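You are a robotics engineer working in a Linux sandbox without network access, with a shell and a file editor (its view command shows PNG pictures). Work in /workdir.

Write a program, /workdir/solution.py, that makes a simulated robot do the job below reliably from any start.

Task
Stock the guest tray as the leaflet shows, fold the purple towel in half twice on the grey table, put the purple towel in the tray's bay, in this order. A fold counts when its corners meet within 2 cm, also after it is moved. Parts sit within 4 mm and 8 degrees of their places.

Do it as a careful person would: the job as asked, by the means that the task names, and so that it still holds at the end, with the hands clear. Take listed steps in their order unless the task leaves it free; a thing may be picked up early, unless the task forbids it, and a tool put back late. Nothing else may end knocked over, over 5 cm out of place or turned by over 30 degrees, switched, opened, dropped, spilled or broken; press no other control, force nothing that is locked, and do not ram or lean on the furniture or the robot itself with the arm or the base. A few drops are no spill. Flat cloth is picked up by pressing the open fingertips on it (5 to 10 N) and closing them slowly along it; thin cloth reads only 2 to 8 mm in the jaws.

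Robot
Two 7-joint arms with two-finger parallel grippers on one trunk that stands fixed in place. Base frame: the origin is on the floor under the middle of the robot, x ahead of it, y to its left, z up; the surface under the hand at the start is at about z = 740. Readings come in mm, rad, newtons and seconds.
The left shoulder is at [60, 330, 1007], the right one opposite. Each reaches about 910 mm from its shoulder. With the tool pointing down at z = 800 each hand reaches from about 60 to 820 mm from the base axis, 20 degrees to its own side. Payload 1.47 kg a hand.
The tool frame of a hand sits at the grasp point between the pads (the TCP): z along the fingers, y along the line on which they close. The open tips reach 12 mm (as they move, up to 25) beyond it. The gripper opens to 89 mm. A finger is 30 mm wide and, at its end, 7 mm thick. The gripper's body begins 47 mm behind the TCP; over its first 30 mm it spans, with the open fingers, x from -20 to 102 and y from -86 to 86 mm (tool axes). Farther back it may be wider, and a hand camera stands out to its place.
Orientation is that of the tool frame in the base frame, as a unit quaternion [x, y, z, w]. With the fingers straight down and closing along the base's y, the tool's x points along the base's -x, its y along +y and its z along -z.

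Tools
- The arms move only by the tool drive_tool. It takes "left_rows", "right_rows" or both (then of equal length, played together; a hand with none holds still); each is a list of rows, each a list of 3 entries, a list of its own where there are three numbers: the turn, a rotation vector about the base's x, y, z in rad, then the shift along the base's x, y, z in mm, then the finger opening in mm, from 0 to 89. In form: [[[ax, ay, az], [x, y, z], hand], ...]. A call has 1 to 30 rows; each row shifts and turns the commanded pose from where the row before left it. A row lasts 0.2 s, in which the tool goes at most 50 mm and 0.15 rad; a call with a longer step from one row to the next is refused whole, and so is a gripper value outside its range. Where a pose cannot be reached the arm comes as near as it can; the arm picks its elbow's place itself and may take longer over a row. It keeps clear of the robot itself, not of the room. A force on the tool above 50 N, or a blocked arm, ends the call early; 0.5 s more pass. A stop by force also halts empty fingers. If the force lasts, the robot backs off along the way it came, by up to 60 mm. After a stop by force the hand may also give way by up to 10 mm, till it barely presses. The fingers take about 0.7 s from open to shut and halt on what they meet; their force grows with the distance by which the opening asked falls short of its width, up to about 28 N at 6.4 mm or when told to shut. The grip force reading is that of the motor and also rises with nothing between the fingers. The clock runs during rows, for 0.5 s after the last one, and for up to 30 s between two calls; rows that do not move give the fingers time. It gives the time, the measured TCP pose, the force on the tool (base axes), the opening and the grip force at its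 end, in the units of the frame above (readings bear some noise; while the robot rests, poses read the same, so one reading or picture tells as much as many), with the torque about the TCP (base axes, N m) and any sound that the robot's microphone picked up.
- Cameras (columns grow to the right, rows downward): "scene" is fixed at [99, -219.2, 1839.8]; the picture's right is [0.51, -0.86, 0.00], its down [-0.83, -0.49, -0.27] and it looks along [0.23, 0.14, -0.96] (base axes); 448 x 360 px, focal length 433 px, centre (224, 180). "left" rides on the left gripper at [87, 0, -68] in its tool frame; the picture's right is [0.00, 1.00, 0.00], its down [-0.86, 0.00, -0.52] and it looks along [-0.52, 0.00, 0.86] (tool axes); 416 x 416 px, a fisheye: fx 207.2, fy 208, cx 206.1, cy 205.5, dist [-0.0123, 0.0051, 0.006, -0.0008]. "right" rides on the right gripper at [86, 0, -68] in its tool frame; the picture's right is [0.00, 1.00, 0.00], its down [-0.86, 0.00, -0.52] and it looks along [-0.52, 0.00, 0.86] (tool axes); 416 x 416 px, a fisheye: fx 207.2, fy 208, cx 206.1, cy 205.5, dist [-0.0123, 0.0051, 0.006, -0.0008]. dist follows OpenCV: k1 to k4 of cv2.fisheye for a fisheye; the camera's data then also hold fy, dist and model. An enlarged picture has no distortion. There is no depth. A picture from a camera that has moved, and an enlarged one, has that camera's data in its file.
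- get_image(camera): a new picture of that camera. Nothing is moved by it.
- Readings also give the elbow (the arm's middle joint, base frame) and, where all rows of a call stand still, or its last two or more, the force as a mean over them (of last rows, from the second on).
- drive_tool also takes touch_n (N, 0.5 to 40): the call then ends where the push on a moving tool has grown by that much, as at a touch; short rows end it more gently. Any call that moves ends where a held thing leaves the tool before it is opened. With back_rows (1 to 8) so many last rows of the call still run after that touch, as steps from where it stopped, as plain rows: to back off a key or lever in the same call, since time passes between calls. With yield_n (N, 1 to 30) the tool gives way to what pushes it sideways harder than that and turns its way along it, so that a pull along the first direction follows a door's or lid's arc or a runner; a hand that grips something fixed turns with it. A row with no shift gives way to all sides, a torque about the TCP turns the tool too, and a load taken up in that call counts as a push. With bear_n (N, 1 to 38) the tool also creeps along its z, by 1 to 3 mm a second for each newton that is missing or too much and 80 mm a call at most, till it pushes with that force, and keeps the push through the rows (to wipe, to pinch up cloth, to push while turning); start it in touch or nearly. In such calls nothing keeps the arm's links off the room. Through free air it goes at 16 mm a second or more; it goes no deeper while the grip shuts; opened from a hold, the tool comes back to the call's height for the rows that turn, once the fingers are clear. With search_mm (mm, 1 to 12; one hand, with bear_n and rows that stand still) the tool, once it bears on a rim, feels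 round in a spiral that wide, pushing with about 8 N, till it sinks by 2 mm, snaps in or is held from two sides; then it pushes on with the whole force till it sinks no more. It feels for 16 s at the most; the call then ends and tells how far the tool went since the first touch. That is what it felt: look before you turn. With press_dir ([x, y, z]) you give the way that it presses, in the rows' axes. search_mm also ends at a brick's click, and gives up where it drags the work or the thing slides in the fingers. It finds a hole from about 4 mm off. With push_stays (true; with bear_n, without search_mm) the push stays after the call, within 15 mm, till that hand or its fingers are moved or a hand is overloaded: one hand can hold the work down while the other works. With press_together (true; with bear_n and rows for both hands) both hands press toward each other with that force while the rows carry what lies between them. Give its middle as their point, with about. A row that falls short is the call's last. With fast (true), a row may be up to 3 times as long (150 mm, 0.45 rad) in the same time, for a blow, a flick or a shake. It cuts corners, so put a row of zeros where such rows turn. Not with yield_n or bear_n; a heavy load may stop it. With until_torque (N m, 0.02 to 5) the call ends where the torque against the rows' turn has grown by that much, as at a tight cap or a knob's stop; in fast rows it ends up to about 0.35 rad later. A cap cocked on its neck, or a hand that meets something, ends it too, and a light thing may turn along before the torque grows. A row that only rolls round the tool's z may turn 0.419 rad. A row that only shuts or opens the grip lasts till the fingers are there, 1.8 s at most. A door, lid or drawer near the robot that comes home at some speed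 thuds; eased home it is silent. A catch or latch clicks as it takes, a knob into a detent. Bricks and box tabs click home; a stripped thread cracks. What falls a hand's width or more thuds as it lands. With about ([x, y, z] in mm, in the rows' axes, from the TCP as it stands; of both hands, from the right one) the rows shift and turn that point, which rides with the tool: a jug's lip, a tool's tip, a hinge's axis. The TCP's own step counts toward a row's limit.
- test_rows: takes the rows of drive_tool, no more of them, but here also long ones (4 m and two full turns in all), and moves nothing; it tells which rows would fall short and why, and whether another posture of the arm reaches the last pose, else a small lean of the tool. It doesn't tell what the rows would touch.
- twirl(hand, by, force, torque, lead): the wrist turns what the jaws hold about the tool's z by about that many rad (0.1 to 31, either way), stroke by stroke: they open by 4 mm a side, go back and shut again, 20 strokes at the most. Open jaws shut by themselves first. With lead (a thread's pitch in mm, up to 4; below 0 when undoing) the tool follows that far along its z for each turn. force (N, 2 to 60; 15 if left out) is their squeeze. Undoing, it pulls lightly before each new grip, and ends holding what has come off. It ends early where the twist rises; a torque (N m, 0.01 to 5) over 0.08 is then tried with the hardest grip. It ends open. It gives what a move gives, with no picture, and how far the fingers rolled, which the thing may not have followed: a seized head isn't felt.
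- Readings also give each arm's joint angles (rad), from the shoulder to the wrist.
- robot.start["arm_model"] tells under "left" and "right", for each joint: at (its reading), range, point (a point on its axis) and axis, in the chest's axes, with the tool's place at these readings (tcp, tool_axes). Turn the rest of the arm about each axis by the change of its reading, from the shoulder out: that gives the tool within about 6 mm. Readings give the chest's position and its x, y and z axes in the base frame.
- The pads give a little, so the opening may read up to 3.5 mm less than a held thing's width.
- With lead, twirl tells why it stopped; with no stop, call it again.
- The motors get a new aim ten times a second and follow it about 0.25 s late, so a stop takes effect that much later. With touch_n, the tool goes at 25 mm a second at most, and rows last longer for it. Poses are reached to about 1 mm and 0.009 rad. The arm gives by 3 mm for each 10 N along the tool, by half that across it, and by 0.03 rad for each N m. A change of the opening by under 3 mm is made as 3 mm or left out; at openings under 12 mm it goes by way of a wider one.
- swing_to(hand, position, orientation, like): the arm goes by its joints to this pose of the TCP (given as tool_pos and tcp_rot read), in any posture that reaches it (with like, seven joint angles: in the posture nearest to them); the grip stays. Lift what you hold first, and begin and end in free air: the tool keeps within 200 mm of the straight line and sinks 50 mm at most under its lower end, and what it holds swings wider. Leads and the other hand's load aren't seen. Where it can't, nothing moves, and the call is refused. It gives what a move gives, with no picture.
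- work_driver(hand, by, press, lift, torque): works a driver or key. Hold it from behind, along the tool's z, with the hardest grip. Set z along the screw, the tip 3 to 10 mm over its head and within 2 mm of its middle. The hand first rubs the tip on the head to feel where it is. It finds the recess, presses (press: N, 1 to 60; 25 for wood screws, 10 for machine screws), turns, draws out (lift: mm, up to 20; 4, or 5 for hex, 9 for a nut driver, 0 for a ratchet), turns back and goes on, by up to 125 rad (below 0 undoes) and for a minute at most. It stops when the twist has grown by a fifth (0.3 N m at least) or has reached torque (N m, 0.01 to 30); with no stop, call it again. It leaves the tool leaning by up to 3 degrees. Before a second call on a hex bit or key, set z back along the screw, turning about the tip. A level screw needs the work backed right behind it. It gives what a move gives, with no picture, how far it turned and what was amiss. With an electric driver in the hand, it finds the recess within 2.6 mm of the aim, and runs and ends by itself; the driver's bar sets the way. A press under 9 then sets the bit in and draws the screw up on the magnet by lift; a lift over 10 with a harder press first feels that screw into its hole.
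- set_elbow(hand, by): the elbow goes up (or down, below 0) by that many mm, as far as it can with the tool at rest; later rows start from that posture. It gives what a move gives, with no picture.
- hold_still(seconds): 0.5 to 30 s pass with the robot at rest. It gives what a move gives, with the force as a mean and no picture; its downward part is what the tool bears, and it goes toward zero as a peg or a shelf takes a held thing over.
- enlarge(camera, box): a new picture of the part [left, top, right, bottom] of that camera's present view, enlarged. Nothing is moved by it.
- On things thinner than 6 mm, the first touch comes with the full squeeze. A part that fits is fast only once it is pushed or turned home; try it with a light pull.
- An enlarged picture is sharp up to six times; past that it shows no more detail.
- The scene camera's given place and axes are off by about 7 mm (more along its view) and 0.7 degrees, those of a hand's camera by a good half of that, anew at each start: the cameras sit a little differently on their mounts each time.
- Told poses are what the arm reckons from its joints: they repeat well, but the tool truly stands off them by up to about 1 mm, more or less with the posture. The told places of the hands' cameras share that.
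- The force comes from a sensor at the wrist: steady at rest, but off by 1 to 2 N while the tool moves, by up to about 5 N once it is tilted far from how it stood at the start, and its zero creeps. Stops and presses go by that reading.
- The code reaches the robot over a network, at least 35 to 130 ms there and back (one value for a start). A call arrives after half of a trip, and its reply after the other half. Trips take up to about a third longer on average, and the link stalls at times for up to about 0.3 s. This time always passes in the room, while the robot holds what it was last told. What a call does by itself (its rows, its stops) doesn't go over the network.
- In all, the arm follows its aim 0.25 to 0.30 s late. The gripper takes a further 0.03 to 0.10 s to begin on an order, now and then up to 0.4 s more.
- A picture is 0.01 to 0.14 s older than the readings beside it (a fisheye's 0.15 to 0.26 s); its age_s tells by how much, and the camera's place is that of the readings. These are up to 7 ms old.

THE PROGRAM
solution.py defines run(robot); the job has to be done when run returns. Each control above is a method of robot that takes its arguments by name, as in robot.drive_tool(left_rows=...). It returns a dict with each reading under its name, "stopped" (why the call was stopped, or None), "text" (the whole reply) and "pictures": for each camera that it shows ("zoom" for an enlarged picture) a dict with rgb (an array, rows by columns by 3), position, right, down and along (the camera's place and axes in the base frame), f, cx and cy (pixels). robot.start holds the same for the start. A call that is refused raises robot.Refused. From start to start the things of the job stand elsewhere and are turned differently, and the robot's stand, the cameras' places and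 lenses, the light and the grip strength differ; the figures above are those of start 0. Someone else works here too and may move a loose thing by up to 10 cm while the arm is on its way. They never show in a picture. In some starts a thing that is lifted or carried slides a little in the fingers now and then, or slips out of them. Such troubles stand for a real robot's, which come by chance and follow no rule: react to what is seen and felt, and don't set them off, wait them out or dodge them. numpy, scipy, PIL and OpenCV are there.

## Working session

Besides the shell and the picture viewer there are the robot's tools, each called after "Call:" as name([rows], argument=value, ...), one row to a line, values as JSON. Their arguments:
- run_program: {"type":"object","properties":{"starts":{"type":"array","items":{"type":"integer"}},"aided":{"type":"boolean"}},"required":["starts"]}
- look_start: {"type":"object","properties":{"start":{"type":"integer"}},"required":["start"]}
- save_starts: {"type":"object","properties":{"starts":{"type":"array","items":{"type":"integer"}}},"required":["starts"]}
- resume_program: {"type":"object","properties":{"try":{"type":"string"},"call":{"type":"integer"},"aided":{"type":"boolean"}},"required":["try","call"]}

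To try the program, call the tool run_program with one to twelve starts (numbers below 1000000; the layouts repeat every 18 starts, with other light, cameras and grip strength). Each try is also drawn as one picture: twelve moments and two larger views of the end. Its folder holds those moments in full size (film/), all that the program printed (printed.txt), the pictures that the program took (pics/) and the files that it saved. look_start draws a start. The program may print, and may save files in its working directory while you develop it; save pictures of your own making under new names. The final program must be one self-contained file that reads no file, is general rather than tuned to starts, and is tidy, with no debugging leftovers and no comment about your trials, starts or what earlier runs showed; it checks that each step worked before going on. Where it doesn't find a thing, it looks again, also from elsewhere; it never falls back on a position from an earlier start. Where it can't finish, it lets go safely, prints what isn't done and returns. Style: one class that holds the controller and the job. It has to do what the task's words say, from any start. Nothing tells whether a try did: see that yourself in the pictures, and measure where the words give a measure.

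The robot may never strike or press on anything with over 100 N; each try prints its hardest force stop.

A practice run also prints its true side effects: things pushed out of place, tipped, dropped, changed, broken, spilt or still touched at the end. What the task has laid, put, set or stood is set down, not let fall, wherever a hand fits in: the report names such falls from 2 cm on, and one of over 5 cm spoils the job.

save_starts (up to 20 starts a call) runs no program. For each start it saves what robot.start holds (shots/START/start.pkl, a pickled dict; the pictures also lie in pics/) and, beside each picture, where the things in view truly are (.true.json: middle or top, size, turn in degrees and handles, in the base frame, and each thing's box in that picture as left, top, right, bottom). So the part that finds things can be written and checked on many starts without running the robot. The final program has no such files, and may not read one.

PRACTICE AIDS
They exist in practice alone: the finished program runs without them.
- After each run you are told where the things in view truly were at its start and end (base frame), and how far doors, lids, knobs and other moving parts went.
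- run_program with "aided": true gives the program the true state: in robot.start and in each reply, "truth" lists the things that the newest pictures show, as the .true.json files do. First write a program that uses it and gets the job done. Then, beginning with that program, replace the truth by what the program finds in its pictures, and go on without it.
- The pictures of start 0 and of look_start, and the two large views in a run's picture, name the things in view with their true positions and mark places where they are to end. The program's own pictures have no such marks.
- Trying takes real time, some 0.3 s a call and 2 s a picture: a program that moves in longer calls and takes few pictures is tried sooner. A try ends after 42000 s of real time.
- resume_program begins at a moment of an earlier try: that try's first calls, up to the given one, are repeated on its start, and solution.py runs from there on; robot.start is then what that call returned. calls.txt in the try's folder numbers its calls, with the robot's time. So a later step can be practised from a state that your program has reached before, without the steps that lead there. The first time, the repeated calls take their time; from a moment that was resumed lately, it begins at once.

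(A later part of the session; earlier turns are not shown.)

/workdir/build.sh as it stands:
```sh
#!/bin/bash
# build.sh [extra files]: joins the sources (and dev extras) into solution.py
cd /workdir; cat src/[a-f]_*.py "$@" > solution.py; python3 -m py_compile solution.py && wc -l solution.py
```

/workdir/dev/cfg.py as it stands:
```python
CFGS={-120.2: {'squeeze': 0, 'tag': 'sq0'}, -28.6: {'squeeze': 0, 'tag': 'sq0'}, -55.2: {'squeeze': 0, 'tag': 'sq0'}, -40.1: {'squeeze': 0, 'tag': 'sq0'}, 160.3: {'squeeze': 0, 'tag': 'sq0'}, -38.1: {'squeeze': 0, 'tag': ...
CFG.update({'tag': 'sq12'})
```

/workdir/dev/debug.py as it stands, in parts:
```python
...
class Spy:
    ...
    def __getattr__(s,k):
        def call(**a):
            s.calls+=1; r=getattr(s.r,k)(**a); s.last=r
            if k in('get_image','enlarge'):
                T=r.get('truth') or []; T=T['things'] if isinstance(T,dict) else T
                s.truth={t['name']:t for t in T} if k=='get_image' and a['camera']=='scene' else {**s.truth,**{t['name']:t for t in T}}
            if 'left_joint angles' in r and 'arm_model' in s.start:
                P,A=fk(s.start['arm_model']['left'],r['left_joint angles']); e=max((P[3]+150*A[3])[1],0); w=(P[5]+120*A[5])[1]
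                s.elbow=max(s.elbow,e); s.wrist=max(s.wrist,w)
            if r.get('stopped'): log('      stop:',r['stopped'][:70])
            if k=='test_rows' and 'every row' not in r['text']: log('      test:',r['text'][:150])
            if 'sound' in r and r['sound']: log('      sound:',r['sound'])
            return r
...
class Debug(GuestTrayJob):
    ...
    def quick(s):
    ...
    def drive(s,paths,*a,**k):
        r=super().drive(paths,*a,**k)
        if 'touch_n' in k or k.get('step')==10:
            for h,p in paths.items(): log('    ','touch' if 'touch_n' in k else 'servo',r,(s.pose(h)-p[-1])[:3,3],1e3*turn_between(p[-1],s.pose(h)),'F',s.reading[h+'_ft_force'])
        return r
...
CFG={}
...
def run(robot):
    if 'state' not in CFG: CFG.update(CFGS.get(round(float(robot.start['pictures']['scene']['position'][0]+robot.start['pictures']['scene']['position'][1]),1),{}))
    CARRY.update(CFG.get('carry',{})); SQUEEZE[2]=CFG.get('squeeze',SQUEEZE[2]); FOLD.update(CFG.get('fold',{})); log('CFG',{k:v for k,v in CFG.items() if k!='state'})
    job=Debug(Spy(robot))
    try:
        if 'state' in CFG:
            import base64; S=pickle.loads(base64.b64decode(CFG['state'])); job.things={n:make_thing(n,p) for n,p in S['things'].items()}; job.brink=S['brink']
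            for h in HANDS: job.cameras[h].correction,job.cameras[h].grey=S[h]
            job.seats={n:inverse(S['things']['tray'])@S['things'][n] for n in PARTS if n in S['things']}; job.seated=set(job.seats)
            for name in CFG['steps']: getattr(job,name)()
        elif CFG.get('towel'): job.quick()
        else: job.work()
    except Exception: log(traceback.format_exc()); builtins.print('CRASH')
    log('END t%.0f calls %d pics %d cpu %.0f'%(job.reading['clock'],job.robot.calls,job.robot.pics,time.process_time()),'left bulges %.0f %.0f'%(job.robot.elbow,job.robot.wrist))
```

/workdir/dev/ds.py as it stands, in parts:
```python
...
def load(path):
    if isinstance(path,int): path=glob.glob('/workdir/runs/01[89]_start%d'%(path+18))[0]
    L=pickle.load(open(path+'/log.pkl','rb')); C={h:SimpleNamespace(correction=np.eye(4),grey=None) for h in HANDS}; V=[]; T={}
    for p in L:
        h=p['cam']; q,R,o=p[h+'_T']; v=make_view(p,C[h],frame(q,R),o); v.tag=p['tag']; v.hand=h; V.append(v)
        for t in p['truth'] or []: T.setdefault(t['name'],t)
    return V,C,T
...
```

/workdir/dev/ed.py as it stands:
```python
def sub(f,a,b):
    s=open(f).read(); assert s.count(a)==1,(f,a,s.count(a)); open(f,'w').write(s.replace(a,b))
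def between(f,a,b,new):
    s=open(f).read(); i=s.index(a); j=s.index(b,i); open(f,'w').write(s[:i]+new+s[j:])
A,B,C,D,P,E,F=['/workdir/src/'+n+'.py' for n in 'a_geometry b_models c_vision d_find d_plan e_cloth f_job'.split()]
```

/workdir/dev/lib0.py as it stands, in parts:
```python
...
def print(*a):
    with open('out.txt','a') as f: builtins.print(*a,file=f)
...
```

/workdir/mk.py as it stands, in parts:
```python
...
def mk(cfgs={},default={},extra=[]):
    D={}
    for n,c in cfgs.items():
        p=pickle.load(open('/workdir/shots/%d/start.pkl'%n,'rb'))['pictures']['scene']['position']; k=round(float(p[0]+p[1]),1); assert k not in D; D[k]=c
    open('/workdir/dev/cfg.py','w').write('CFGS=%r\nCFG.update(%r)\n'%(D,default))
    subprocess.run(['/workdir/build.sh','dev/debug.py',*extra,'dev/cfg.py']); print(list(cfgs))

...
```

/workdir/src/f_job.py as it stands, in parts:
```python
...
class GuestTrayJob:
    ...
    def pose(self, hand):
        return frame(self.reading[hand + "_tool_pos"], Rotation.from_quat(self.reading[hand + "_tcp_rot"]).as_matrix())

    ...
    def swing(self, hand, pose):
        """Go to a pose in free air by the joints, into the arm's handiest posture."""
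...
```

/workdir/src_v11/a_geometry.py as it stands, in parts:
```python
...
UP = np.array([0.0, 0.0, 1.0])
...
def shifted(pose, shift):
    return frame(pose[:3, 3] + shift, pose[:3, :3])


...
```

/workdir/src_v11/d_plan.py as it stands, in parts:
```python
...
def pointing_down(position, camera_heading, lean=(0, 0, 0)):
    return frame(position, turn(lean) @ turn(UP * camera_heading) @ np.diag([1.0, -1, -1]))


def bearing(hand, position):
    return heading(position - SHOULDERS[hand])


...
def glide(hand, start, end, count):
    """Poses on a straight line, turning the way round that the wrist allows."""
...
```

```bash
cd /workdir && cat runs/061_start14/out.txt | cut -c1-260 | head -150
```

```text
CFG {'tag': 'sq12'}
prepare  [t0 c0 cpu1]
 swing right [t0 c0 cpu1]
 swing left [t3 c1 cpu1]
    pic0 walls [500. 564. 740.] yaw 0 r0.00 
    pic12 walls [500. 564. 740.] yaw 0 r0.00 
    pic12 tray [ 429.4 -343.4  740. ] yaw -104 r0.61 err [0.4 0.6] tilt 0/0 yaw 0.3
    pic12 leaflet [ 620. -104.  740.] yaw -2 r0.00 err [5.5 0. ]
    pic12 yellow [482.4 121.1 754. ] yaw 90 r0.42 err [ 0.4 -0.9  0. ] tilt 90/90 yaw 0.0
    pic12 pink [381.4 125.2 790.3] yaw 5 r0.40 err [0.4 0.2 0.3] tilt 0/0 yaw 0.0
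    pic12 green [334.9 205.2 789.5] yaw 19 r0.46 err [-0.1  1.2 -0.5] tilt 1/0 yaw 0.0
    pic12 mug [394.  196.3 788.3] yaw -0 r0.41 err [-1.  -3.7 -1.7] tilt 4/0 yaw 0.0
    pic12 soap [351.4 283.5 763.7] yaw 32 r0.44 err [0.4 2.5 1.7] tilt 33/0 yaw 0.0
    pic12 dish [299.5 406.2 749. ] yaw 114 r0.44 err [-1.5  3.2 -9. ] tilt 0/0 yaw -0.5
    pic12 rack [438.8 321.6 748.8] yaw 87 r0.40 err [-0.2 -0.4 -1.2] tilt 17/17 yaw -0.5
    pic12 board [350.7 259.5 740. ] yaw 90 r0.39 err [ 0.7 -0.5] tilt 0/0 yaw -0.4
    pic12 towel [439.1 -35.1 740. ] yaw -3 r0.96 size [350.5 247.5] err [[3, -2], [1, 1], [3, 0], [3, -2]]
    pic12 dish [300.9 403.1 758. ] yaw 115 r0.52 err [-0.1  0.1  0. ] tilt 0/0 yaw 0.1
    pic12 rack [437.5 321.7 750.5] yaw 87 r0.55 err [-1.5 -0.3  0.5] tilt 18/17 yaw 0.1
    pic12 soap [350.5 280.5 762. ] yaw 33 r0.53 err [-0.5 -0.5 -0. ] tilt 0/0 yaw 0.6
    pic12 yellow [481.1 121.9 754. ] yaw 90 r0.52 err [-0.9 -0.1  0. ] tilt 90/90 yaw 0.0
    pic12 pink [380.6 125.2 790. ] yaw -4 r0.64 err [-0.4  0.2  0. ] tilt 0/0 yaw 0.0
    pic12 green [334.6 204.3 790. ] yaw 23 r0.70 err [-0.4  0.3  0. ] tilt 0/0 yaw 0.0
    pic12 mug [394.5 200.3 790. ] yaw -2 r0.61 err [-0.5  0.3 -0. ] tilt 0/0 yaw 0.0
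    pic12 tray [ 429.4 -343.1  740. ] yaw -104 r0.61 err [0.4 0.9] tilt 0/0 yaw 0.2
    pic12 board [350.7 259.5 740. ] yaw 90 r0.39 err [ 0.7 -0.5] tilt 0/0 yaw -0.4
   cam left [-4.1 -2.9  3.2] [ 3.7 -4.9 -8. ]
   cam right [-0.9 -0.7 -2.1] [ 5.9 -0.2  3.5]
stock dish [t31 c23 cpu47]
   plan dish left [405.   0. 753.] cost 4.2 w56/16 lean/swivel [ 0.  -1.4  0.  -1.1]
 pick  [t66 c25 cpu49]
    pic13 dish [300.9 403.2 758. ] yaw 115 r0.74 err [-0.1  0.2  0. ] tilt 0/0 yaw 0.2
     touch False [-0.   0.7 -0.3] [ 1.7 -1.1 -0.7] F [0.1, -0.1, 0.1]
    grip 46 -> 56.0 26N [300.7 403.9 778.6] F [0.2, 0.0, 0.6]
 put False [t79 c31 cpu50]
    pic14 dish [404.9  -0.8 773.7] yaw 75 r0.60 err [-0.1  0.2 -0.3] tilt 1/0 yaw 0.1
    hold change [ 0.5  0.4 -0.1] [-0.7 -0.2 -0.1]
     servo False [-0.8 -0.2 -0.6] [5.1 4.7 4.2] F [0.3, -0.1, -0.5]
     servo False [0.2 0.5 0.3] [-0.4 -4.6 -4.6] F [0.2, 0.0, -0.5]
      stop: stopped in row 10 (left hand): the force on the tool changed by as muc
     touch True [0.8 0.5 7. ] [ 1.2 -3.4 -4.6] F [-0.5, 0.9, 2.2]
    grip 64 -> 64.0 0N [406.1   1.1 773.8] F [0.3, -0.1, 0.2]
    grip 89 -> 88.8 0N [405.4   0.8 833.8] F [0.2, -0.2, 0.0]
    pic15 dish [405.3   0.7 754.3] yaw 75 r0.71 err [-0.7  0.7  0.3] tilt 1/0 yaw 0.5
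    misfit [416.1  13.7   1.7] False
   plan dish right direct cost 0.4 w56/16 lean/swivel [0.  0.5 0.  1.6]
 pick  [t103 c43 cpu55]
    pic16 dish [405.9   0.3 754.5] yaw 75 r0.76 err [-0.1  0.3  0.5] tilt 0/0 yaw 0.6
     touch False [-0.4 -0.5  0.2] [-4.3 -6.3  1.3] F [-0.1, -0.2, 0.1]
    grip 46 -> 56.0 26N [405.6  -0.3 775.8] F [-0.2, -0.3, 0.5]
 put True [t116 c49 cpu56]
    pic17 dish [ 325.7 -406.5  787.3] yaw 76 r0.59 err [-0.3  0.5  0.3] tilt 0/1 yaw 0.2
    pic18 tray [ 430.9 -343.6  740. ] yaw -104 r0.68 err [1.9 0.4] tilt 0/0 yaw -0.2
    hold change [0.6 0.3 0.1] [ 0.2  0.2 -0.1]
     servo False [ 0.4 -0.5 -0.1] [ 0.7 -3.5 -1.1] F [-0.1, -0.1, -0.6]
      stop: stopped in row 6 (right hand): the force on the tool changed by as muc
     touch True [0.5 0.5 8.1] [ 3.9 -1.  -1.1] F [-0.8, 0.1, -0.5]
      stop: stopped in row 5 (right hand): the force on the tool changed by as muc
     touch True [0.5 0.3 9.9] [ 6.  -7.  -1.1] F [-0.4, 0.0, -0.1]
  feel right [t125 c56 cpu56]
      stop: stopped in row 2 (right hand): it sank and bears again, or is held fro
    FEEL [-2.   0.6 -5.7] stopped in row 2 (right hand): it sank and bears again, or is held from two sides; the commanded pose is now the measured one clock: 127.4 left_tool_pos: [300.1, 434.1, 1039.3] left_tcp_rot: [0.866, 0.5, 0.002, 0.003] left_ft_force: [
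    grip 64 -> 64.0 0N [ 324.5 -406.9  789.3] F [-0.1, -0.2, 0.1]
    grip 89 -> 88.8 0N [ 324.5 -407.   849.5] F [-0.2, -0.1, -0.1]
    pic20 tray [ 430.1 -343.2  740. ] yaw -104 r0.74 err [1.1 0.8] tilt 0/0 yaw -0.1
    pic20 dish [ 325.2 -406.3  768.5] yaw 77 r0.79 err [0.2 0.7 0.5] tilt 0/0 yaw 0.6
    misfit [1.2 0.5 0.7] True
stock rack [t132 c62 cpu57]
   plan rack left [405.   15.  748.5] cost 6.3 w70/16 lean/swivel [ 0.1 -0.   0.2 -0.8]
 pick  [t138 c64 cpu58]
    pic21 rack [439.3 322.3 750.3] yaw 87 r0.62 err [0.3 0.3 0.3] tilt 17/17 yaw 0.3
     touch False [-0.3  0.2 -0.9] [ 2.1 -8.2  2.5] F [0.6, -0.1, -0.5]
    grip 60 -> 70.0 26N [441.9 322.3 768.3] F [0.8, 0.2, 0.3]
 put False [t148 c70 cpu59]
    pic22 rack [405.3  15.  768.2] yaw -0 r0.60 err [-0.7 -1.   0.2] tilt 4/1 yaw -0.1
    hold change [-0.5 -0.1 -0.8] [-0.7 -4.2  0.2]
     servo False [ 0.4  0.2 -0.1] [ 1.8  0.4 -1. ] F [-0.2, -0.1, 1.1]
      stop: stopped in row 10 (left hand): the force on the tool changed by as muc
     touch True [ 0.3 -0.3  6.9] [ 3.4  1.6 -2.6] F [-1.2, -0.3, 3.1]
    grip 78 -> 78.4 0N [405.2  19.1 767.3] F [-0.4, -0.2, 0.9]
    grip 89 -> 88.8 0N [405.1  24.5 826. ] F [-0.4, -0.1, 1.3]
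    pic23 rack [405.3  14.8 750. ] yaw -0 r0.75 err [-0.7 -0.2 -0. ] tilt 1/0 yaw -0.2
    misfit [429.5  16.5  76.1] False
      stop: stopped in row 11 (left hand): the arm was blocked (forearm on somethi
 let_go left [t168 c80 cpu62]
 search rack left [t168 c81 cpu62]
  swing left [t173 c84 cpu62]
  swing left [t180 c88 cpu62]
    pic26 rack [405.2  14.6 749.9] yaw -0 r0.64 err [-0.8 -0.4 -0.1] tilt 0/0 yaw -0.2
 swing left [t193 c92 cpu68]
      stop: stopped in row 8 (left hand): the arm was blocked (forearm on somethin
 let_go left [t199 c94 cpu68]
 search rack left [t200 c95 cpu68]
  swing left [t204 c98 cpu68]
  swing left [t213 c102 cpu68]
    pic29 rack [405.1  14.6 748.9] yaw -0 r0.64 err [-0.9 -0.4 -1.1] tilt 0/0 yaw -0.2
 swing left [t225 c106 cpu72]
      stop: stopped in row 19 (left hand): the arm was blocked (forearm on somethi
 let_go left [t234 c108 cpu72]
 search rack left [t234 c109 cpu72]
      stop: stopped in row 4 (left hand): the arm was blocked; the commanded pose 
  !! TROUBLE RuntimeError('stopped in row 4 (left hand): the arm was blocked; the commanded pose is now the measured one')
 let_go left [t236 c110 cpu72]
 search rack left [t236 c111 cpu72]
      stop: stopped in row 3 (left hand): the arm was blocked; the commanded pose 
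  !! TROUBLE RuntimeError('stopped in row 3 (left hand): the arm was blocked; the commanded pose is now the measured one')
 let_go left [t238 c112 cpu72]
 search rack left [t239 c113 cpu72]
  swing left [t245 c116 cpu72]
  swing left [t252 c120 cpu73]
    pic32 rack [405.   14.8 749.4] yaw -0 r0.63 err [-1.  -0.2 -0.6] tilt 0/0 yaw -0.2
 swing left [t266 c124 cpu78]
      stop: stopped in row 8 (left hand): the arm was blocked (forearm on somethin
 let_go left [t273 c126 cpu78]
 search rack left [t274 c127 cpu78]
  swing left [t277 c130 cpu78]
  swing left [t285 c134 cpu78]
    pic35 rack [405.1  14.6 749.5] yaw -0 r0.63 err [-0.9 -0.4 -0.5] tilt 0/0 yaw -0.2
 swing left [t298 c138 cpu84]
      stop: stopped in row 20 (left hand): the arm was blocked; the commanded pose
 let_go left [t307 c140 cpu84]
 search rack left [t308 c141 cpu84]
  swing left [t312 c144 cpu84]
  swing left [t320 c148 cpu84]
    pic38 rack [405.1  14.5 749.8] yaw -0 r0.61 err [-0.9 -0.5 -0.2] tilt 0/0 yaw -0.1
 swing left [t333 c152 cpu89]
      stop: stopped in row 18 (left hand): the arm was blocked; the commanded pose
 let_go left [t340 c154 cpu89]
 search rack left [t341 c155 cpu89]
      stop: stopped in row 3 (left hand): the arm was blocked; the commanded pose 
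  !! TROUBLE RuntimeError('stopped in row 3 (left hand): the arm was blocked; the commanded pose is now the measured one')
  !! TROUBLE RuntimeError('the rack is not in its place: stopped in row 3 (left hand): the arm was blocked; the commanded pose is now the measured one')
let_go left [t342 c156 cpu89]
      stop: stopped in row 3 (left hand): the arm was blocked (forearm on somethin
let_go right [t345 c158 cpu89]
END t346 calls 159 pics 39 cpu 89 left bulges 593 469
```

```bash
cd /workdir && grep -n "walls\|swing\|blocked\|^stock\|^fold\|^stow\|fold_near\|fold_left" runs/061_start3/out.txt | cut -c1-200 | head -50; sed -n 280,305p runs/061_start3/calls.txt; sed -n 70,160p runs/061_start14/calls.txt; cat runs/061_start14/printed.txt | head
```

```text
3: swing right [t0 c0 cpu1]
4: swing left [t3 c1 cpu1]
5:    pic0 walls [500. 660. 740.] yaw 0 r0.00 
6:    pic12 walls [500. 664. 740.] yaw 0 r0.00 
29:stock dish [t30 c23 cpu50]
62:stock rack [t119 c59 cpu59]
106:stock soap [t208 c111 cpu69]
122: swing left [t244 c129 cpu75]
141:stock yellow [t278 c150 cpu77]
160:stock pink [t310 c169 cpu83]
179:stock green [t341 c188 cpu87]
213:stock mug [t404 c225 cpu95]
239:fold_towel  [t444 c253 cpu102]
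242: fold_near  [t457 c257 cpu102]
246: fold_near  [t485 c266 cpu103]
248:      stop: stopped in row 13 (left hand): the arm was blocked (forearm on somethi
249:  !! TROUBLE RuntimeError('stopped in row 13 (left hand): the arm was blocked (forearm on something outside); the commanded pose is now the measured one')
254: fold_near  [t495 c273 cpu104]
256:      stop: stopped in row 13 (left hand): the arm was blocked (forearm on somethi
257:  !! TROUBLE RuntimeError('stopped in row 13 (left hand): the arm was blocked (forearm on something outside); the commanded pose is now the measured one')
262: fold_near  [t506 c280 cpu104]
271: fold_left  [t532 c294 cpu105]
272:      stop: stopped in row 12 (left hand): the arm was blocked (forearm on somethi
273:  !! TROUBLE RuntimeError('stopped in row 12 (left hand): the arm was blocked (forearm on something outside); the commanded pose is now the measured one')
278: fold_left  [t543 c301 cpu105]
279:      stop: stopped in row 12 (left hand): the arm was blocked (forearm on somethi
280:  !! TROUBLE RuntimeError('stopped in row 12 (left hand): the arm was blocked (forearm on something outside); the commanded pose is now the measured one')
285: fold_left  [t553 c308 cpu106]
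286:      stop: stopped in row 13 (left hand): the arm was blocked (forearm on somethi
287:  !! TROUBLE RuntimeError('stopped in row 13 (left hand): the arm was blocked (forearm on something outside); the commanded pose is now the measured one')
292: fold_left  [t563 c315 cpu107]
293:      stop: stopped in row 13 (left hand): the arm was blocked (forearm on somethi
294:  !! TROUBLE RuntimeError('stopped in row 13 (left hand): the arm was blocked (forearm on something outside); the commanded pose is now the measured one')
299: fold_left  [t573 c322 cpu107]
300:      stop: stopped in row 12 (left hand): the arm was blocked (forearm on somethi
301:  !! TROUBLE RuntimeError('stopped in row 12 (left hand): the arm was blocked (forearm on something outside); the commanded pose is now the measured one')
306: fold_left  [t584 c329 cpu108]
314:stow_towel  [t615 c342 cpu109]
319:      stop: stopped in row 13 (left hand): the arm was blocked (forearm on somethi
320:  !! TROUBLE RuntimeError('stopped in row 13 (left hand): the arm was blocked (forearm on something outside); the commanded pose is now the measured one')
333:      stop: stopped in row 13 (left hand): the arm was blocked (forearm on somethi
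334:  !! TROUBLE RuntimeError('stopped in row 13 (left hand): the arm was blocked (forearm on something outside); the commanded pose is now the measured one')
347:      stop: stopped in row 13 (left hand): the arm was blocked (forearm on somethi
348:  !! TROUBLE RuntimeError('stopped in row 13 (left hand): the arm was blocked (forearm on something outside); the commanded pose is now the measured one')
360:  !! TROUBLE RuntimeError('the towel is not stowed: stopped in row 13 (left hand): the arm was blocked (forearm on something outside); the commanded pose is now the measured one')
280 505.9 s get_image
281 509.1 s drive_tool
282 512.0 s drive_tool
283 513.4 s drive_tool
284 513.4 s get_image
285 513.5 s get_image
286 518.3 s drive_tool
287 522.1 s drive_tool
288 523.2 s drive_tool
289 525.4 s drive_tool
290 527.4 s drive_tool
291 529.8 s drive_tool
292 532.2 s drive_tool
293 532.3 s get_image
294 532.4 s get_image
295 536.6 s drive_tool
296 537.4 s drive_tool
297 538.2 s drive_tool
298 539.4 s drive_tool
299 542.8 s drive_tool
300 542.8 s get_image
301 542.9 s get_image
302 547.2 s drive_tool
303 548.0 s drive_tool
304 548.8 s drive_tool
305 550.0 s drive_tool
70 147.9 s drive_tool
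71 148.1 s test_rows
72 153.0 s drive_tool
73 153.1 s enlarge
74 154.3 s drive_tool
75 156.9 s drive_tool
76 158.2 s drive_tool
77 159.8 s drive_tool
78 161.1 s drive_tool
79 161.2 s enlarge
80 167.6 s drive_tool
81 168.4 s drive_tool
82 171.8 s drive_tool
83 171.9 s get_image
84 172.8 s drive_tool
85 175.4 s swing_to
86 178.9 s drive_tool
87 179.0 s get_image
88 180.0 s drive_tool
89 183.3 s swing_to
90 186.8 s drive_tool
91 186.9 s get_image
92 193.2 s drive_tool
93 196.6 s swing_to
94 198.7 s drive_tool
95 199.6 s drive_tool
96 203.0 s drive_tool
97 203.2 s get_image
98 204.0 s drive_tool
99 207.2 s swing_to
100 211.6 s drive_tool
101 211.7 s get_image
102 212.6 s drive_tool
103 215.8 s swing_to
104 219.3 s drive_tool
105 219.4 s get_image
106 224.6 s drive_tool
107 227.9 s swing_to
108 233.6 s drive_tool
109 234.4 s drive_tool
110 235.7 s drive_tool
111 236.5 s drive_tool
112 238.5 s drive_tool
113 239.3 s drive_tool
114 243.8 s drive_tool
115 243.9 s get_image
116 244.7 s drive_tool
117 247.7 s swing_to
118 251.1 s drive_tool
119 251.2 s get_image
120 252.1 s drive_tool
121 255.4 s swing_to
122 259.9 s drive_tool
123 260.0 s get_image
124 266.5 s drive_tool
125 269.9 s swing_to
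126 272.8 s drive_tool
127 273.6 s drive_tool
128 276.1 s drive_tool
129 276.4 s get_image
130 277.3 s drive_tool
131 280.4 s swing_to
132 283.9 s drive_tool
133 284.0 s get_image
134 284.9 s drive_tool
135 288.2 s swing_to
136 291.7 s drive_tool
137 291.8 s get_image
138 297.9 s drive_tool
139 301.2 s swing_to
140 306.9 s drive_tool
141 307.8 s drive_tool
142 311.2 s drive_tool
143 311.3 s get_image
144 312.3 s drive_tool
145 315.4 s swing_to
146 318.9 s drive_tool
147 319.0 s get_image
148 319.9 s drive_tool
149 323.2 s swing_to
150 326.6 s drive_tool
151 326.8 s get_image
152 332.6 s drive_tool
153 336.0 s swing_to
154 340.2 s drive_tool
155 341.0 s drive_tool
156 342.2 s drive_tool
157 343.0 s drive_tool
158 345.1 s drive_tool
159 345.9 s drive_tool
Not done: stock the tray, fold the towel, put the towel in the bay (the rack is not in its place: stopped in row 3 (left hand): the arm was blocked; the commanded pose is now the measured one).
The left hand is not parked (stopped in row 3 (left hand): the arm was blocked (forearm on something outside); the commanded pose is now the measured one).
```

View /workdir/runs/061_start14/film.png

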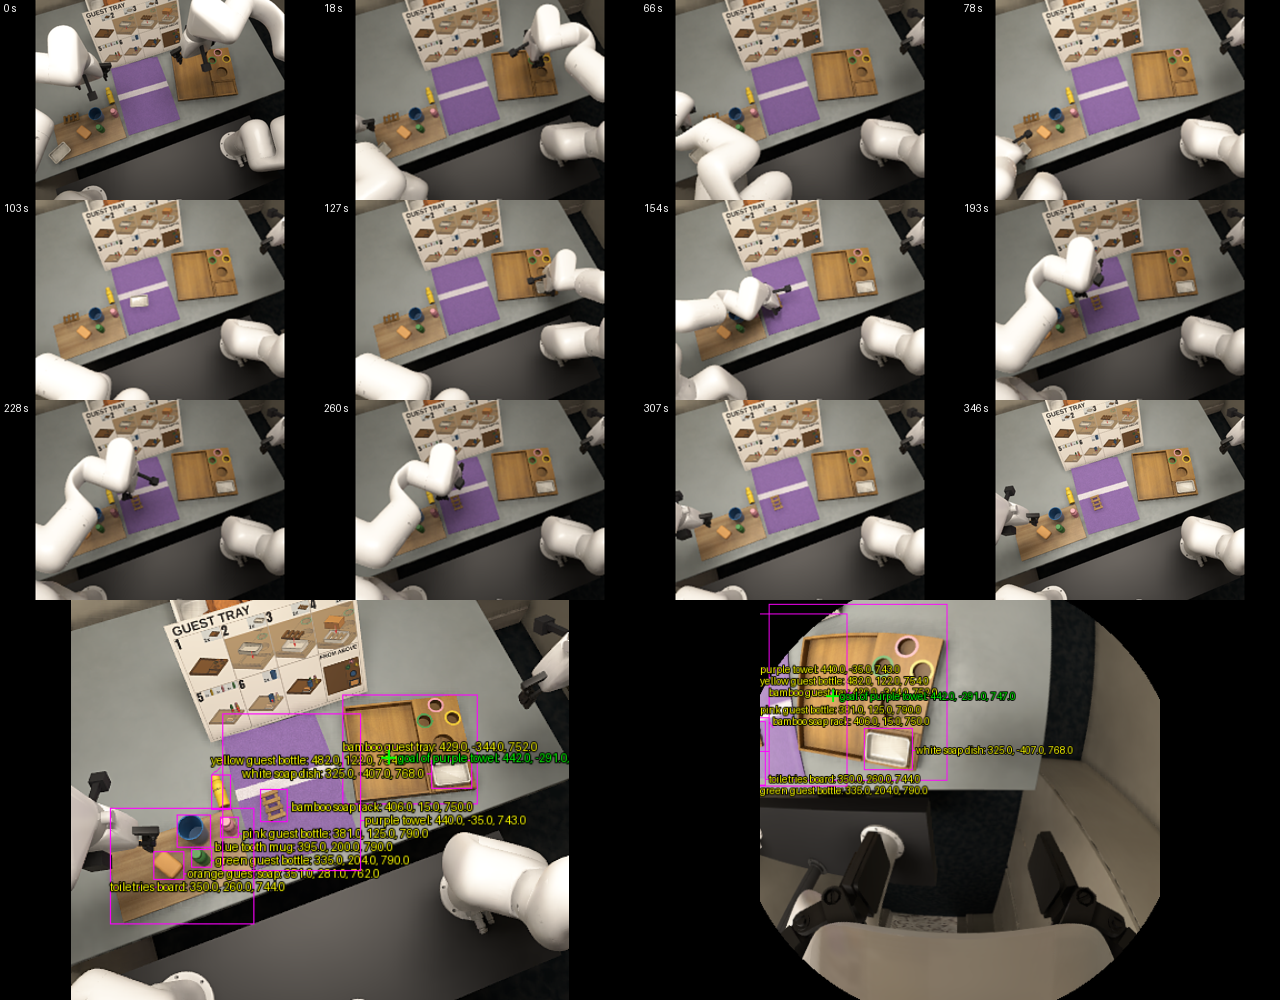

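View /workdir/runs/061_start3/film.png

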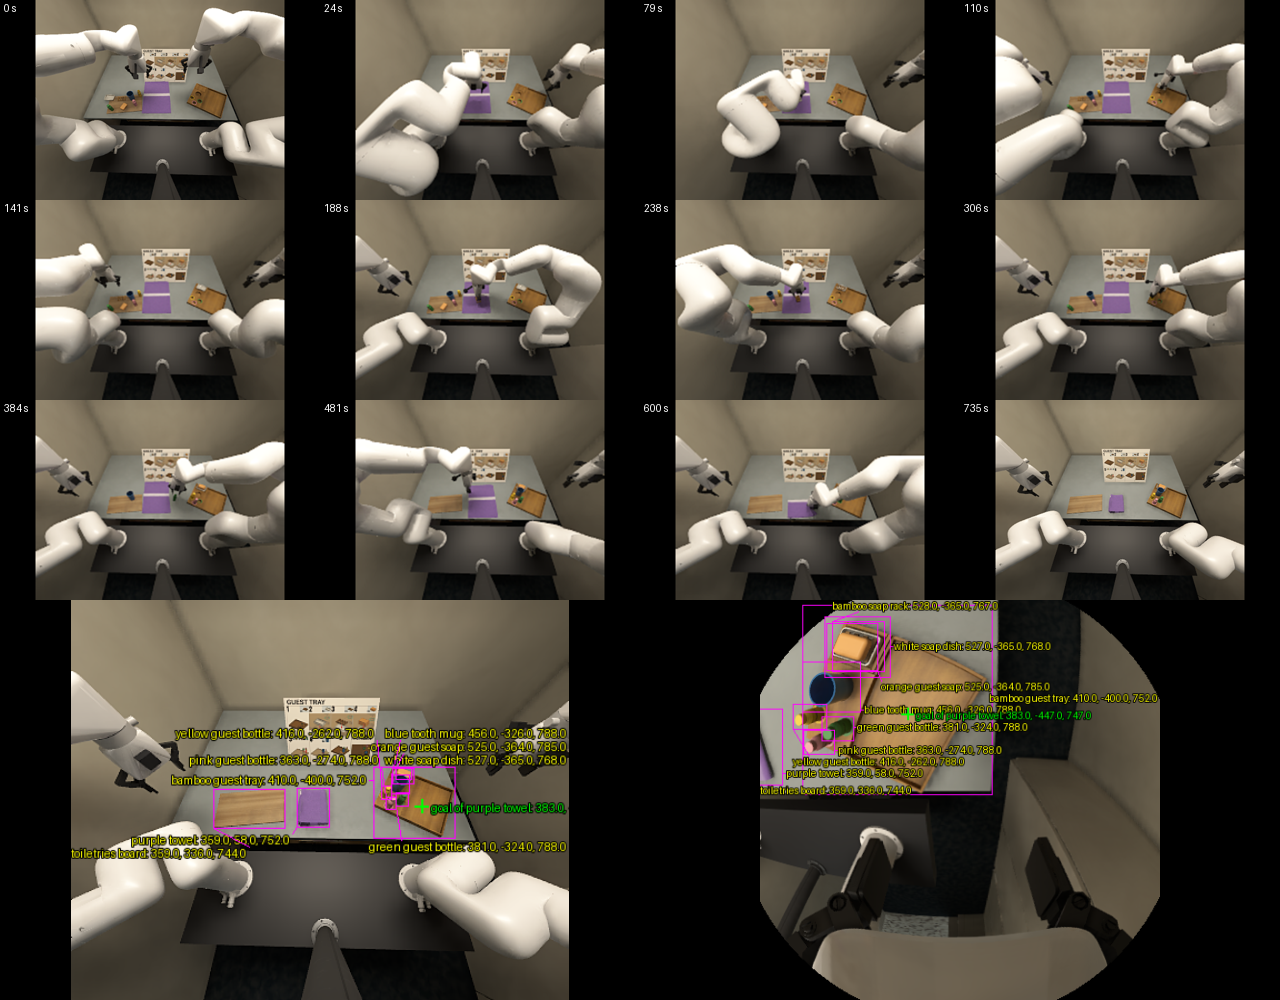

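```bash
cd /workdir && ls runs/061_start14/pics | head -5; cat runs/061_start14/pics/$(ls runs/061_start14/pics | grep json | sed -n 20p) | head -50; python3 -c "
import pickle
s=pickle.load(open('shots/14/start.pkl','rb'))
print(s['arm_model']['left']); print(s['arm_model']['right']['range'])
"; for n in 0 2 3 4 6 7 8 9 11 14 15 17; do echo $n $(grep walls runs/061_start$n/out.txt | tail -1 | cut -c1-40) $(tail -1 runs/061_start$n/out.txt) swings $(grep -c "swing left" runs/061_start$n/out.txt); done;  for n in 1 5 10 12 13 16; do echo $n $(grep walls runs/056_start$n/out.txt | tail -1 | cut -c1-40) $(tail -1 runs/056_start$n/out.txt) swings $(grep -c "swing left" runs/056_start$n/out.txt); done; ls dev
```

```text
000_left.json
000_left.png
000_right.json
000_right.png
000_scene.json
{"position": [428.7, 83.5, 903.7], "right": [0.9641, -0.2655, -0.0069], "down": [-0.2243, -0.8278, 0.5143], "along": [-0.1423, -0.4942, -0.8576], "f": 630.5, "cx": 201.0, "cy": 253.0, "age_s": 0.188}{'at': [0.72187, -0.19443, -0.23928, 2.00346, -0.0473, 1.32767, -2.644], 'range': [[-3.05433, 3.05433], [-2.02458, 2.05949], [-3.05433, 3.05433], [-0.05236, 3.15905], [-3.05433, 3.05433], [-1.65806, 3.10669], [-3.05433, 3.05433]], 'point': [[60.0, 330.0, 0.0], [60.0, 330.0, 0.0], [17.5, 367.4, 287.5], [63.3, 343.7, 297.3], [373.4, 179.1, 289.9], [373.4, 179.1, 289.9], [440.2, 142.8, 192.9]], 'axis': [[0.0, 0.0, -1.0], [0.6608, 0.7506, 0.0], [0.1451, -0.1277, -0.9811], [0.4673, 0.8829, -0.0458], [-0.8525, 0.4638, 0.241], [0.4779, 0.8784, 0.0001], [0.0002, -0.0002, 1.0]], 'slides': [False, False, False, False, False, False, False], 'tcp': [440.1, 142.9, 43.1], 'tool_axes': [[-1.0, 0.0006, 0.0002], [0.0006, 1.0, 0.0001], [-0.0002, 0.0002, -1.0]]}
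[[-3.05433, 3.05433], [-2.02458, 2.05949], [-3.05433, 3.05433], [-0.05236, 3.15905], [-3.05433, 3.05433], [-1.65806, 3.10669], [-3.05433, 3.05433]]
0 pic12 walls [500. 612. 740.] yaw 0 r END t572 calls 282 pics 89 cpu 109 left bulges 517 528 swings 2
2 pic12 walls [500. 568. 740.] yaw 0 r END t534 calls 268 pics 87 cpu 107 left bulges 447 505 swings 2
3 pic12 walls [500. 664. 740.] yaw 0 r END t735 calls 399 pics 121 cpu 122 left bulges 657 619 swings 2
4 pic12 walls [500. 564. 740.] yaw 0 r END t764 calls 383 pics 107 cpu 115 left bulges 552 527 swings 4
6 pic12 walls [500. 468. 740.] yaw 0 r END t514 calls 275 pics 86 cpu 100 left bulges 424 439 swings 1
7 pic12 walls [500. 616. 740.] yaw 0 r END t658 calls 322 pics 97 cpu 111 left bulges 529 573 swings 2
8 pic12 walls [500. 616. 740.] yaw 0 r END t340 calls 172 pics 52 cpu 91 left bulges 475 519 swings 1
9 pic12 walls [500. 564. 740.] yaw 0 r END t639 calls 318 pics 96 cpu 106 left bulges 552 496 swings 1
11 pic12 walls [500. 568. 740.] yaw 0 r END t636 calls 328 pics 104 cpu 119 left bulges 506 506 swings 3
14 pic12 walls [500. 564. 740.] yaw 0 r END t346 calls 159 pics 39 cpu 89 left bulges 593 469 swings 16
15 pic12 walls [500. 664. 740.] yaw 0 r END t657 calls 346 pics 102 cpu 106 left bulges 584 579 swings 2
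17 pic12 walls [500. 564. 740.] yaw 0 r END t592 calls 311 pics 93 cpu 105 left bulges 557 519 swings 2
1 pic12 walls [500. 516. 740.] yaw 0 r END t646 calls 333 pics 96 cpu 85 left bulges 531 497 swings 10
5 pic12 walls [500. 616. 740.] yaw 0 r END t578 calls 325 pics 95 cpu 83 left bulges 548 592 swings 6
10 pic12 walls [500. 568. 740.] yaw 0 r END t615 calls 339 pics 100 cpu 90 left bulges 530 513 swings 7
12 pic12 walls [500. 564. 740.] yaw 0 r END t733 calls 435 pics 115 cpu 95 left bulges 592 550 swings 18
13 pic12 walls [500. 660. 740.] yaw 0 r END t737 calls 392 pics 107 cpu 96 left bulges 619 669 swings 14
16 pic12 walls [500. 564. 740.] yaw 0 r END t641 calls 361 pics 104 cpu 94 left bulges 519 515 swings 7
cal0.npy
calR.pkl
cfg.py
cl.py
crop.py
debug.py
ds.py
e1.py
e10.py
e11.py
e12.py
e13.py
e2.py
e3.py
e4.py
e5.py
e6.py
e7.py
e8.py
e9.py
ed.py
fk.py
fr.py
ft.py
half.pkl
lay.py
lib0.py
m2.py
m3.py
m4.py
m5.py
m6.py
meas.py
o1.txt
o2.txt
t1.py
t10.py
t11.py
t12.py
t13.py
t14.py
t15.py
t16.py
t17.py
t18.py
t19.py
t2.py
t20.py
t21.py
t22.py
t23.py
t24.py
t25.py
t26.py
t27.py
t28.py
t29.py
t3.py
t30.py
t4.py
t5.py
t6.py
t7.py
t8.py
t9.py
tray0.pkl
world0.pkl
world1.pkl
world10.pkl
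world11.pkl
world12.pkl
world13.pkl
world14.pkl
world15.pkl
world16.pkl
world17.pkl
world2.pkl
world3.pkl
world4.pkl
world5.pkl
world6.pkl
world7.pkl
world8.pkl
world9.pkl
xa.py
xb.py
xc.py
xd.py
```

```bash
cd /workdir && cat dev/m6.py | head -60; cat dev/xb.py | head -30; cat sb.py | head -20; cat sm.py | head -40
```

```text
exec(open('/workdir/dev/ds.py').read())
D={}
def add(k,v,P):
    px=project(v,P)[None]; ok=sample(v.room,px)[0]>.5; l=sample(v.lab,px)[0][ok]
    if len(l): D.setdefault(k,{}).setdefault(n,[]).append(np.c_[l[:,0],np.degrees(np.arctan2(l[:,2],l[:,1])),np.hypot(l[:,1],l[:,2])/(l[:,0]+16)])
S=[]
for n in range(18):
    V,C,T=loadc(n); t=T['bamboo guest tray']; th=Thing('tray',frame([*t['centre'][:2],740],turn(UP*np.radians(t['yaw'])))); c0=C['right'].correction
    W=[v for v in V if v.hand=='right' and v.tag not in('towel','over')]
    fit([th],W,reaches=(5,4,3,2,2,1,1),doubt=(9,9,.005,1e-4,1e-4,.3),camera=C['right']); S.append((th,W))
    print(n,'%.2f'%th.support,th.pose[:2,3]-t['centre'][:2],(C['right'].correction-c0)[:3,3],np.degrees(turn_between(c0,C['right'].correction)))
    for v in V:
        if v.fisheye is None: continue
        g=np.random.default_rng(0).uniform(-1,1,(20,3))
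        if v.hand=='right':
            for i,r in enumerate(RINGS): add('ring%d'%i,v,outward(th.pose,circle(18,25,*r)))
            add('tray',v,outward(th.pose,g*[70,100,0]+[-54,0,7])); add('towel',v,np.array(T['purple towel']['centre'])+g*[130,90,0])
        else:
            for k,m in NAMES.items(): add(k,v,np.array(T[m]['centre'])+g*[6,6,25 if T[m]['centre'][2]>775 else 4])
            add('board',v,np.array(T['toiletries board']['centre'])+g*[70,130,0]); add('towel',v,np.array(T['purple towel']['centre'])+g*[130,90,0])
np.set_printoptions(precision=2)
for k,d in D.items():
    M=np.array([np.median(np.concatenate(x),0) for x in d.values()]); A=np.concatenate([np.concatenate(x) for x in d.values()])
    print('%-7s'%k,'L',np.percentile(M[:,0],[0,50,100]).round(),'hue',np.percentile(M[:,1],[0,50,100]).round(),np.percentile(A[:,1],[15,85]).round(),'sat',np.percentile(M[:,2],[0,50,100]),np.percentile(A[:,2],[15,85]))
measure(th.shape.lines[6:],S,reach=1.2)
def bpeek(s,tag):
    h='right'; s.look(h); T=s.robot.truth['purple towel']; tr=s.things['tray'].pose@frame(BAY,turn(UP*np.pi/2)); c=inward(tr,T['own_corners'])[[0,3,2,1]]
    if c[0,1]*0+(c[:,0].mean()-inward(tr,T['centre'])[0])>0 and not hasattr(s,'flip'): s.flip=True
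    s.flip=getattr(s,'flip',False)
    if s.flip: tr=tr@frame(rotation=turn(UP*np.pi)); c=inward(tr,T['own_corners'])[[0,3,2,1]]
    t=inward(tr,backed(s.pose(h),-fingertip(s.width(h)))[:3,3]); sp=np.linalg.norm((c[:,None]-c[None])[...,:2],axis=2).max()
    log('    PEEK %-7s w%4.1f F%5.1f tips %4d%4d%4d |'%(tag,s.width(h),s.reading[h+'_ft_force'][2],*t),' |'.join('%4d%4d%4d'%tuple(x.round()) for x in c),'| mid',inward(tr,T['centre']).round(),'top %d S%.0f'%(T['top_z']-747,sp))
Debug.bpeek=bpeek

def steps(s):
    if s.load is None or True:
        d=s.drive
        def lay(h,path):
            for i in range(0,len(path),s.every): d({h:path[i:i+s.every]},step=15); s.bpeek('lay')
            def dr(paths,*a,**k):
                r=d(paths,*a,**k); s.bpeek('rel'); return r
            s.drive=dr
        s.lay=lay
Debug.steps=steps
Debug.every=1
import sys,re,glob,numpy as np
for d in sorted(glob.glob('/workdir/runs/%s_start*'%sys.argv[1]),key=lambda d:eval(open(d+'/out.txt').readline()[4:]).get('tag','')):
    L=open(d+'/out.txt').read().split('\n'); c=eval(L[0][4:]); out='%3s %s'%(d.split('start')[1],c.get('tag',''))
    i=[k for k,l in enumerate(L) if l.strip().startswith('carry_towel')]
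    for l in L[i[0] if i else 0:]:
        if 'PEEK' in l and l.split()[1] in sys.argv[2].split(','):
            n=np.array(re.findall(r'-?\d+',l.split('tips')[1]),int); P=n[3:15].reshape(4,3); R=P-P[0]; sp=np.linalg.norm((P[:,None]-P[None])[...,:2],axis=2).max()
            k=l.split()[1]; out+=' | %s %s'%(k[:2],' '.join('%d,%d'%tuple(x[:2]) for x in R[1:]))
            out+=' w%s z%s'%(re.search(r' w *(\d+)',l[14:]).group(1),','.join(str(z-n[2]) for z in P[:,2])) if k in('pinched','hang','down') else ' t%d S%.0f'%(n[18],sp)
            if k=='free': out+=' mid %d,%d c0 %d,%d'%(*n[15:17],*P[0,:2])
    print(out+''.join(' !!'+l.strip()[22:80] for l in L[i[0] if i else 0:] if 'TROUBLE' in l))
import sys,re,glob,numpy as np
def st(l):
    m=re.search(r'(  0,  0,.*) top (\d+) SPREAD (\d+)',l)
    if not m: return '?'
    n=np.array(re.findall(r'-?\d+',m.group(1)),int).reshape(4,3); return ' '.join('%d,%d'%tuple(x[:2]) for x in n[1:])+' t%s S%s'%m.group(2,3)
for d in sorted(glob.glob('/workdir/runs/%s_start*'%sys.argv[1]),key=lambda d:open(d+'/out.txt').readline()):
    L=open(d+'/out.txt').read().split('\n'); c=eval(L[0][4:]); out='%3s %s'%(d.split('start')[1],' '.join(str(list(c[k].values())).replace(' ','') for k in('carry','fold') if k in c))
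    h=[l for l in L if 'HALF' in l and ' pic' in l]
    if h: n=re.findall(r'-?\d+',h[0].split('HALF')[1]); out+=' | %s,%s %s,%s'%(n[0],n[1],n[3],n[4])
    P=[(re.search(r' w *([\d.]+) tips',l).group(1),L[i+1].split()[-1]) for i,l in enumerate(L) if 'PEEK pinched' in l]
    out+=' | '+' '.join('w%.0f/%.0fN'%tuple(map(float,p)) for p in P)
    for k,t in(('FOLDED','F'),('    pic','D'),('FINAL','B')):
        l=[l for l in L if l.startswith(k) and 'SPREAD' in l and(t!='D' or 'BAY' not in l)]
        if l: out+=' | %s %s'%(t,st(l[0]))
    l=[l for l in L if 'PEEK hang' in l]
    if l: n=np.array(re.findall(r'-?\d+',l[0].split('tips')[1].split('mid')[0]),float).reshape(5,3); out+=' hang %s'%','.join('%.0f'%x for x in np.linalg.norm(n[1:]-n[0],axis=1))
    b=[l for l in L if 'BAY' in l]
    if b: n=re.findall(r'-?\d+',b[-1].split('BAY')[1]); out+=' at %s,%s %sdeg'%(n[0],n[1],n[-1])
    out+=''.join(' !!'+l.strip()[22:80] for l in L if 'TROUBLE' in l)+' search'*any('search' in l for l in L)
    print(out)
```

```bash
cd /workdir && python3 - <<'E'
exec(open('/workdir/dev/ed.py').read())
sub('dev/debug.py',"                s.elbow=max(s.elbow,e); s.wrist=max(s.wrist,w)\n","""                s.elbow=max(s.elbow,e); s.wrist=max(s.wrist,w)
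                if k not in('get_image','enlarge','test_rows') and ('left_rows' in a or a.get('hand')=='left'):
                    with open('joints.txt','a') as f: builtins.print('c%d t%.0f %s'%(s.calls,r['clock'],k[:5]),'tool %4d %4d %4d'%tuple(r['left_tool_pos']),'q',' '.join('%5.2f'%x for x in r['left_joint angles']),'elbow %4d %4d %4d'%tuple(r['left_elbow']),'bulge %d %d'%(e,w),(r.get('stopped') or '')[:50],file=f)
""")
sub('dev/debug.py',"        elif CFG.get('towel'): job.quick()\n","        elif CFG.get('xp'): getattr(job,CFG['xp'])()\n        elif CFG.get('towel'): job.quick()\n")
E
cat > dev/xe.py <<'E'
def jl(*a):
    with open('joints.txt','a') as f: builtins.print(*a,file=f)
def setup(s):
    s.swing("right", pointing_down((340, -540, 1040), 0)); s.swing("left", pointing_down((400, 290, 1000), -np.pi / 2))
def at(x,y,z,sw): return pointing_down((x,y,z),bearing('left',np.array([x,y,z]))+sw)
def x1(s):
    setup(s); park=pointing_down((300,400,1040),np.radians(60))
    for sw in(-0.8,0.8):
        jl('short calls',sw); s.swing('left',park)
        for goal in(at(405,15,900,sw),park):
            for p in glide('left',s.pose('left'),goal,7): s.drive({'left':[p]})
        jl('still'); s.drive({'left':[park]*10})
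def x2(s):
    setup(s); park=pointing_down((300,400,1040),np.radians(60))
    for sw in(-1.6,0,1.6):
        jl('long calls',sw); s.swing('left',park)
        for goal in(at(405,15,900,sw),park,at(405,15,900,sw),park): s.drive({'left':glide('left',s.pose('left'),goal,5)})
def x3(s):
    setup(s); park=pointing_down((300,400,1040),np.radians(60))
    for place in((440,320,880),(300,300,880),(405,15,880)):
        jl('turn on the spot',place); s.swing('left',at(*place,0))
        for sw in(1.4,-1.4,0): s.drive({'left':glide('left',s.pose('left'),at(*place,sw),2)})
        jl('down and up'); s.drive({'left':[shifted(s.pose('left'),-UP*30)]}); s.drive({'left':[shifted(s.pose('left'),UP*160)]})
        jl('still'); s.drive({'left':[s.pose('left')]*10})
Debug.x1,Debug.x2,Debug.x3=x1,x2,x3
E
python3 -c "
import mk; mk.mk({3:dict(xp='x1'),15:dict(xp='x2'),13:dict(xp='x3')},extra=['dev/xe.py'])"
```

```text
1862 solution.py
[3, 15, 13]
```

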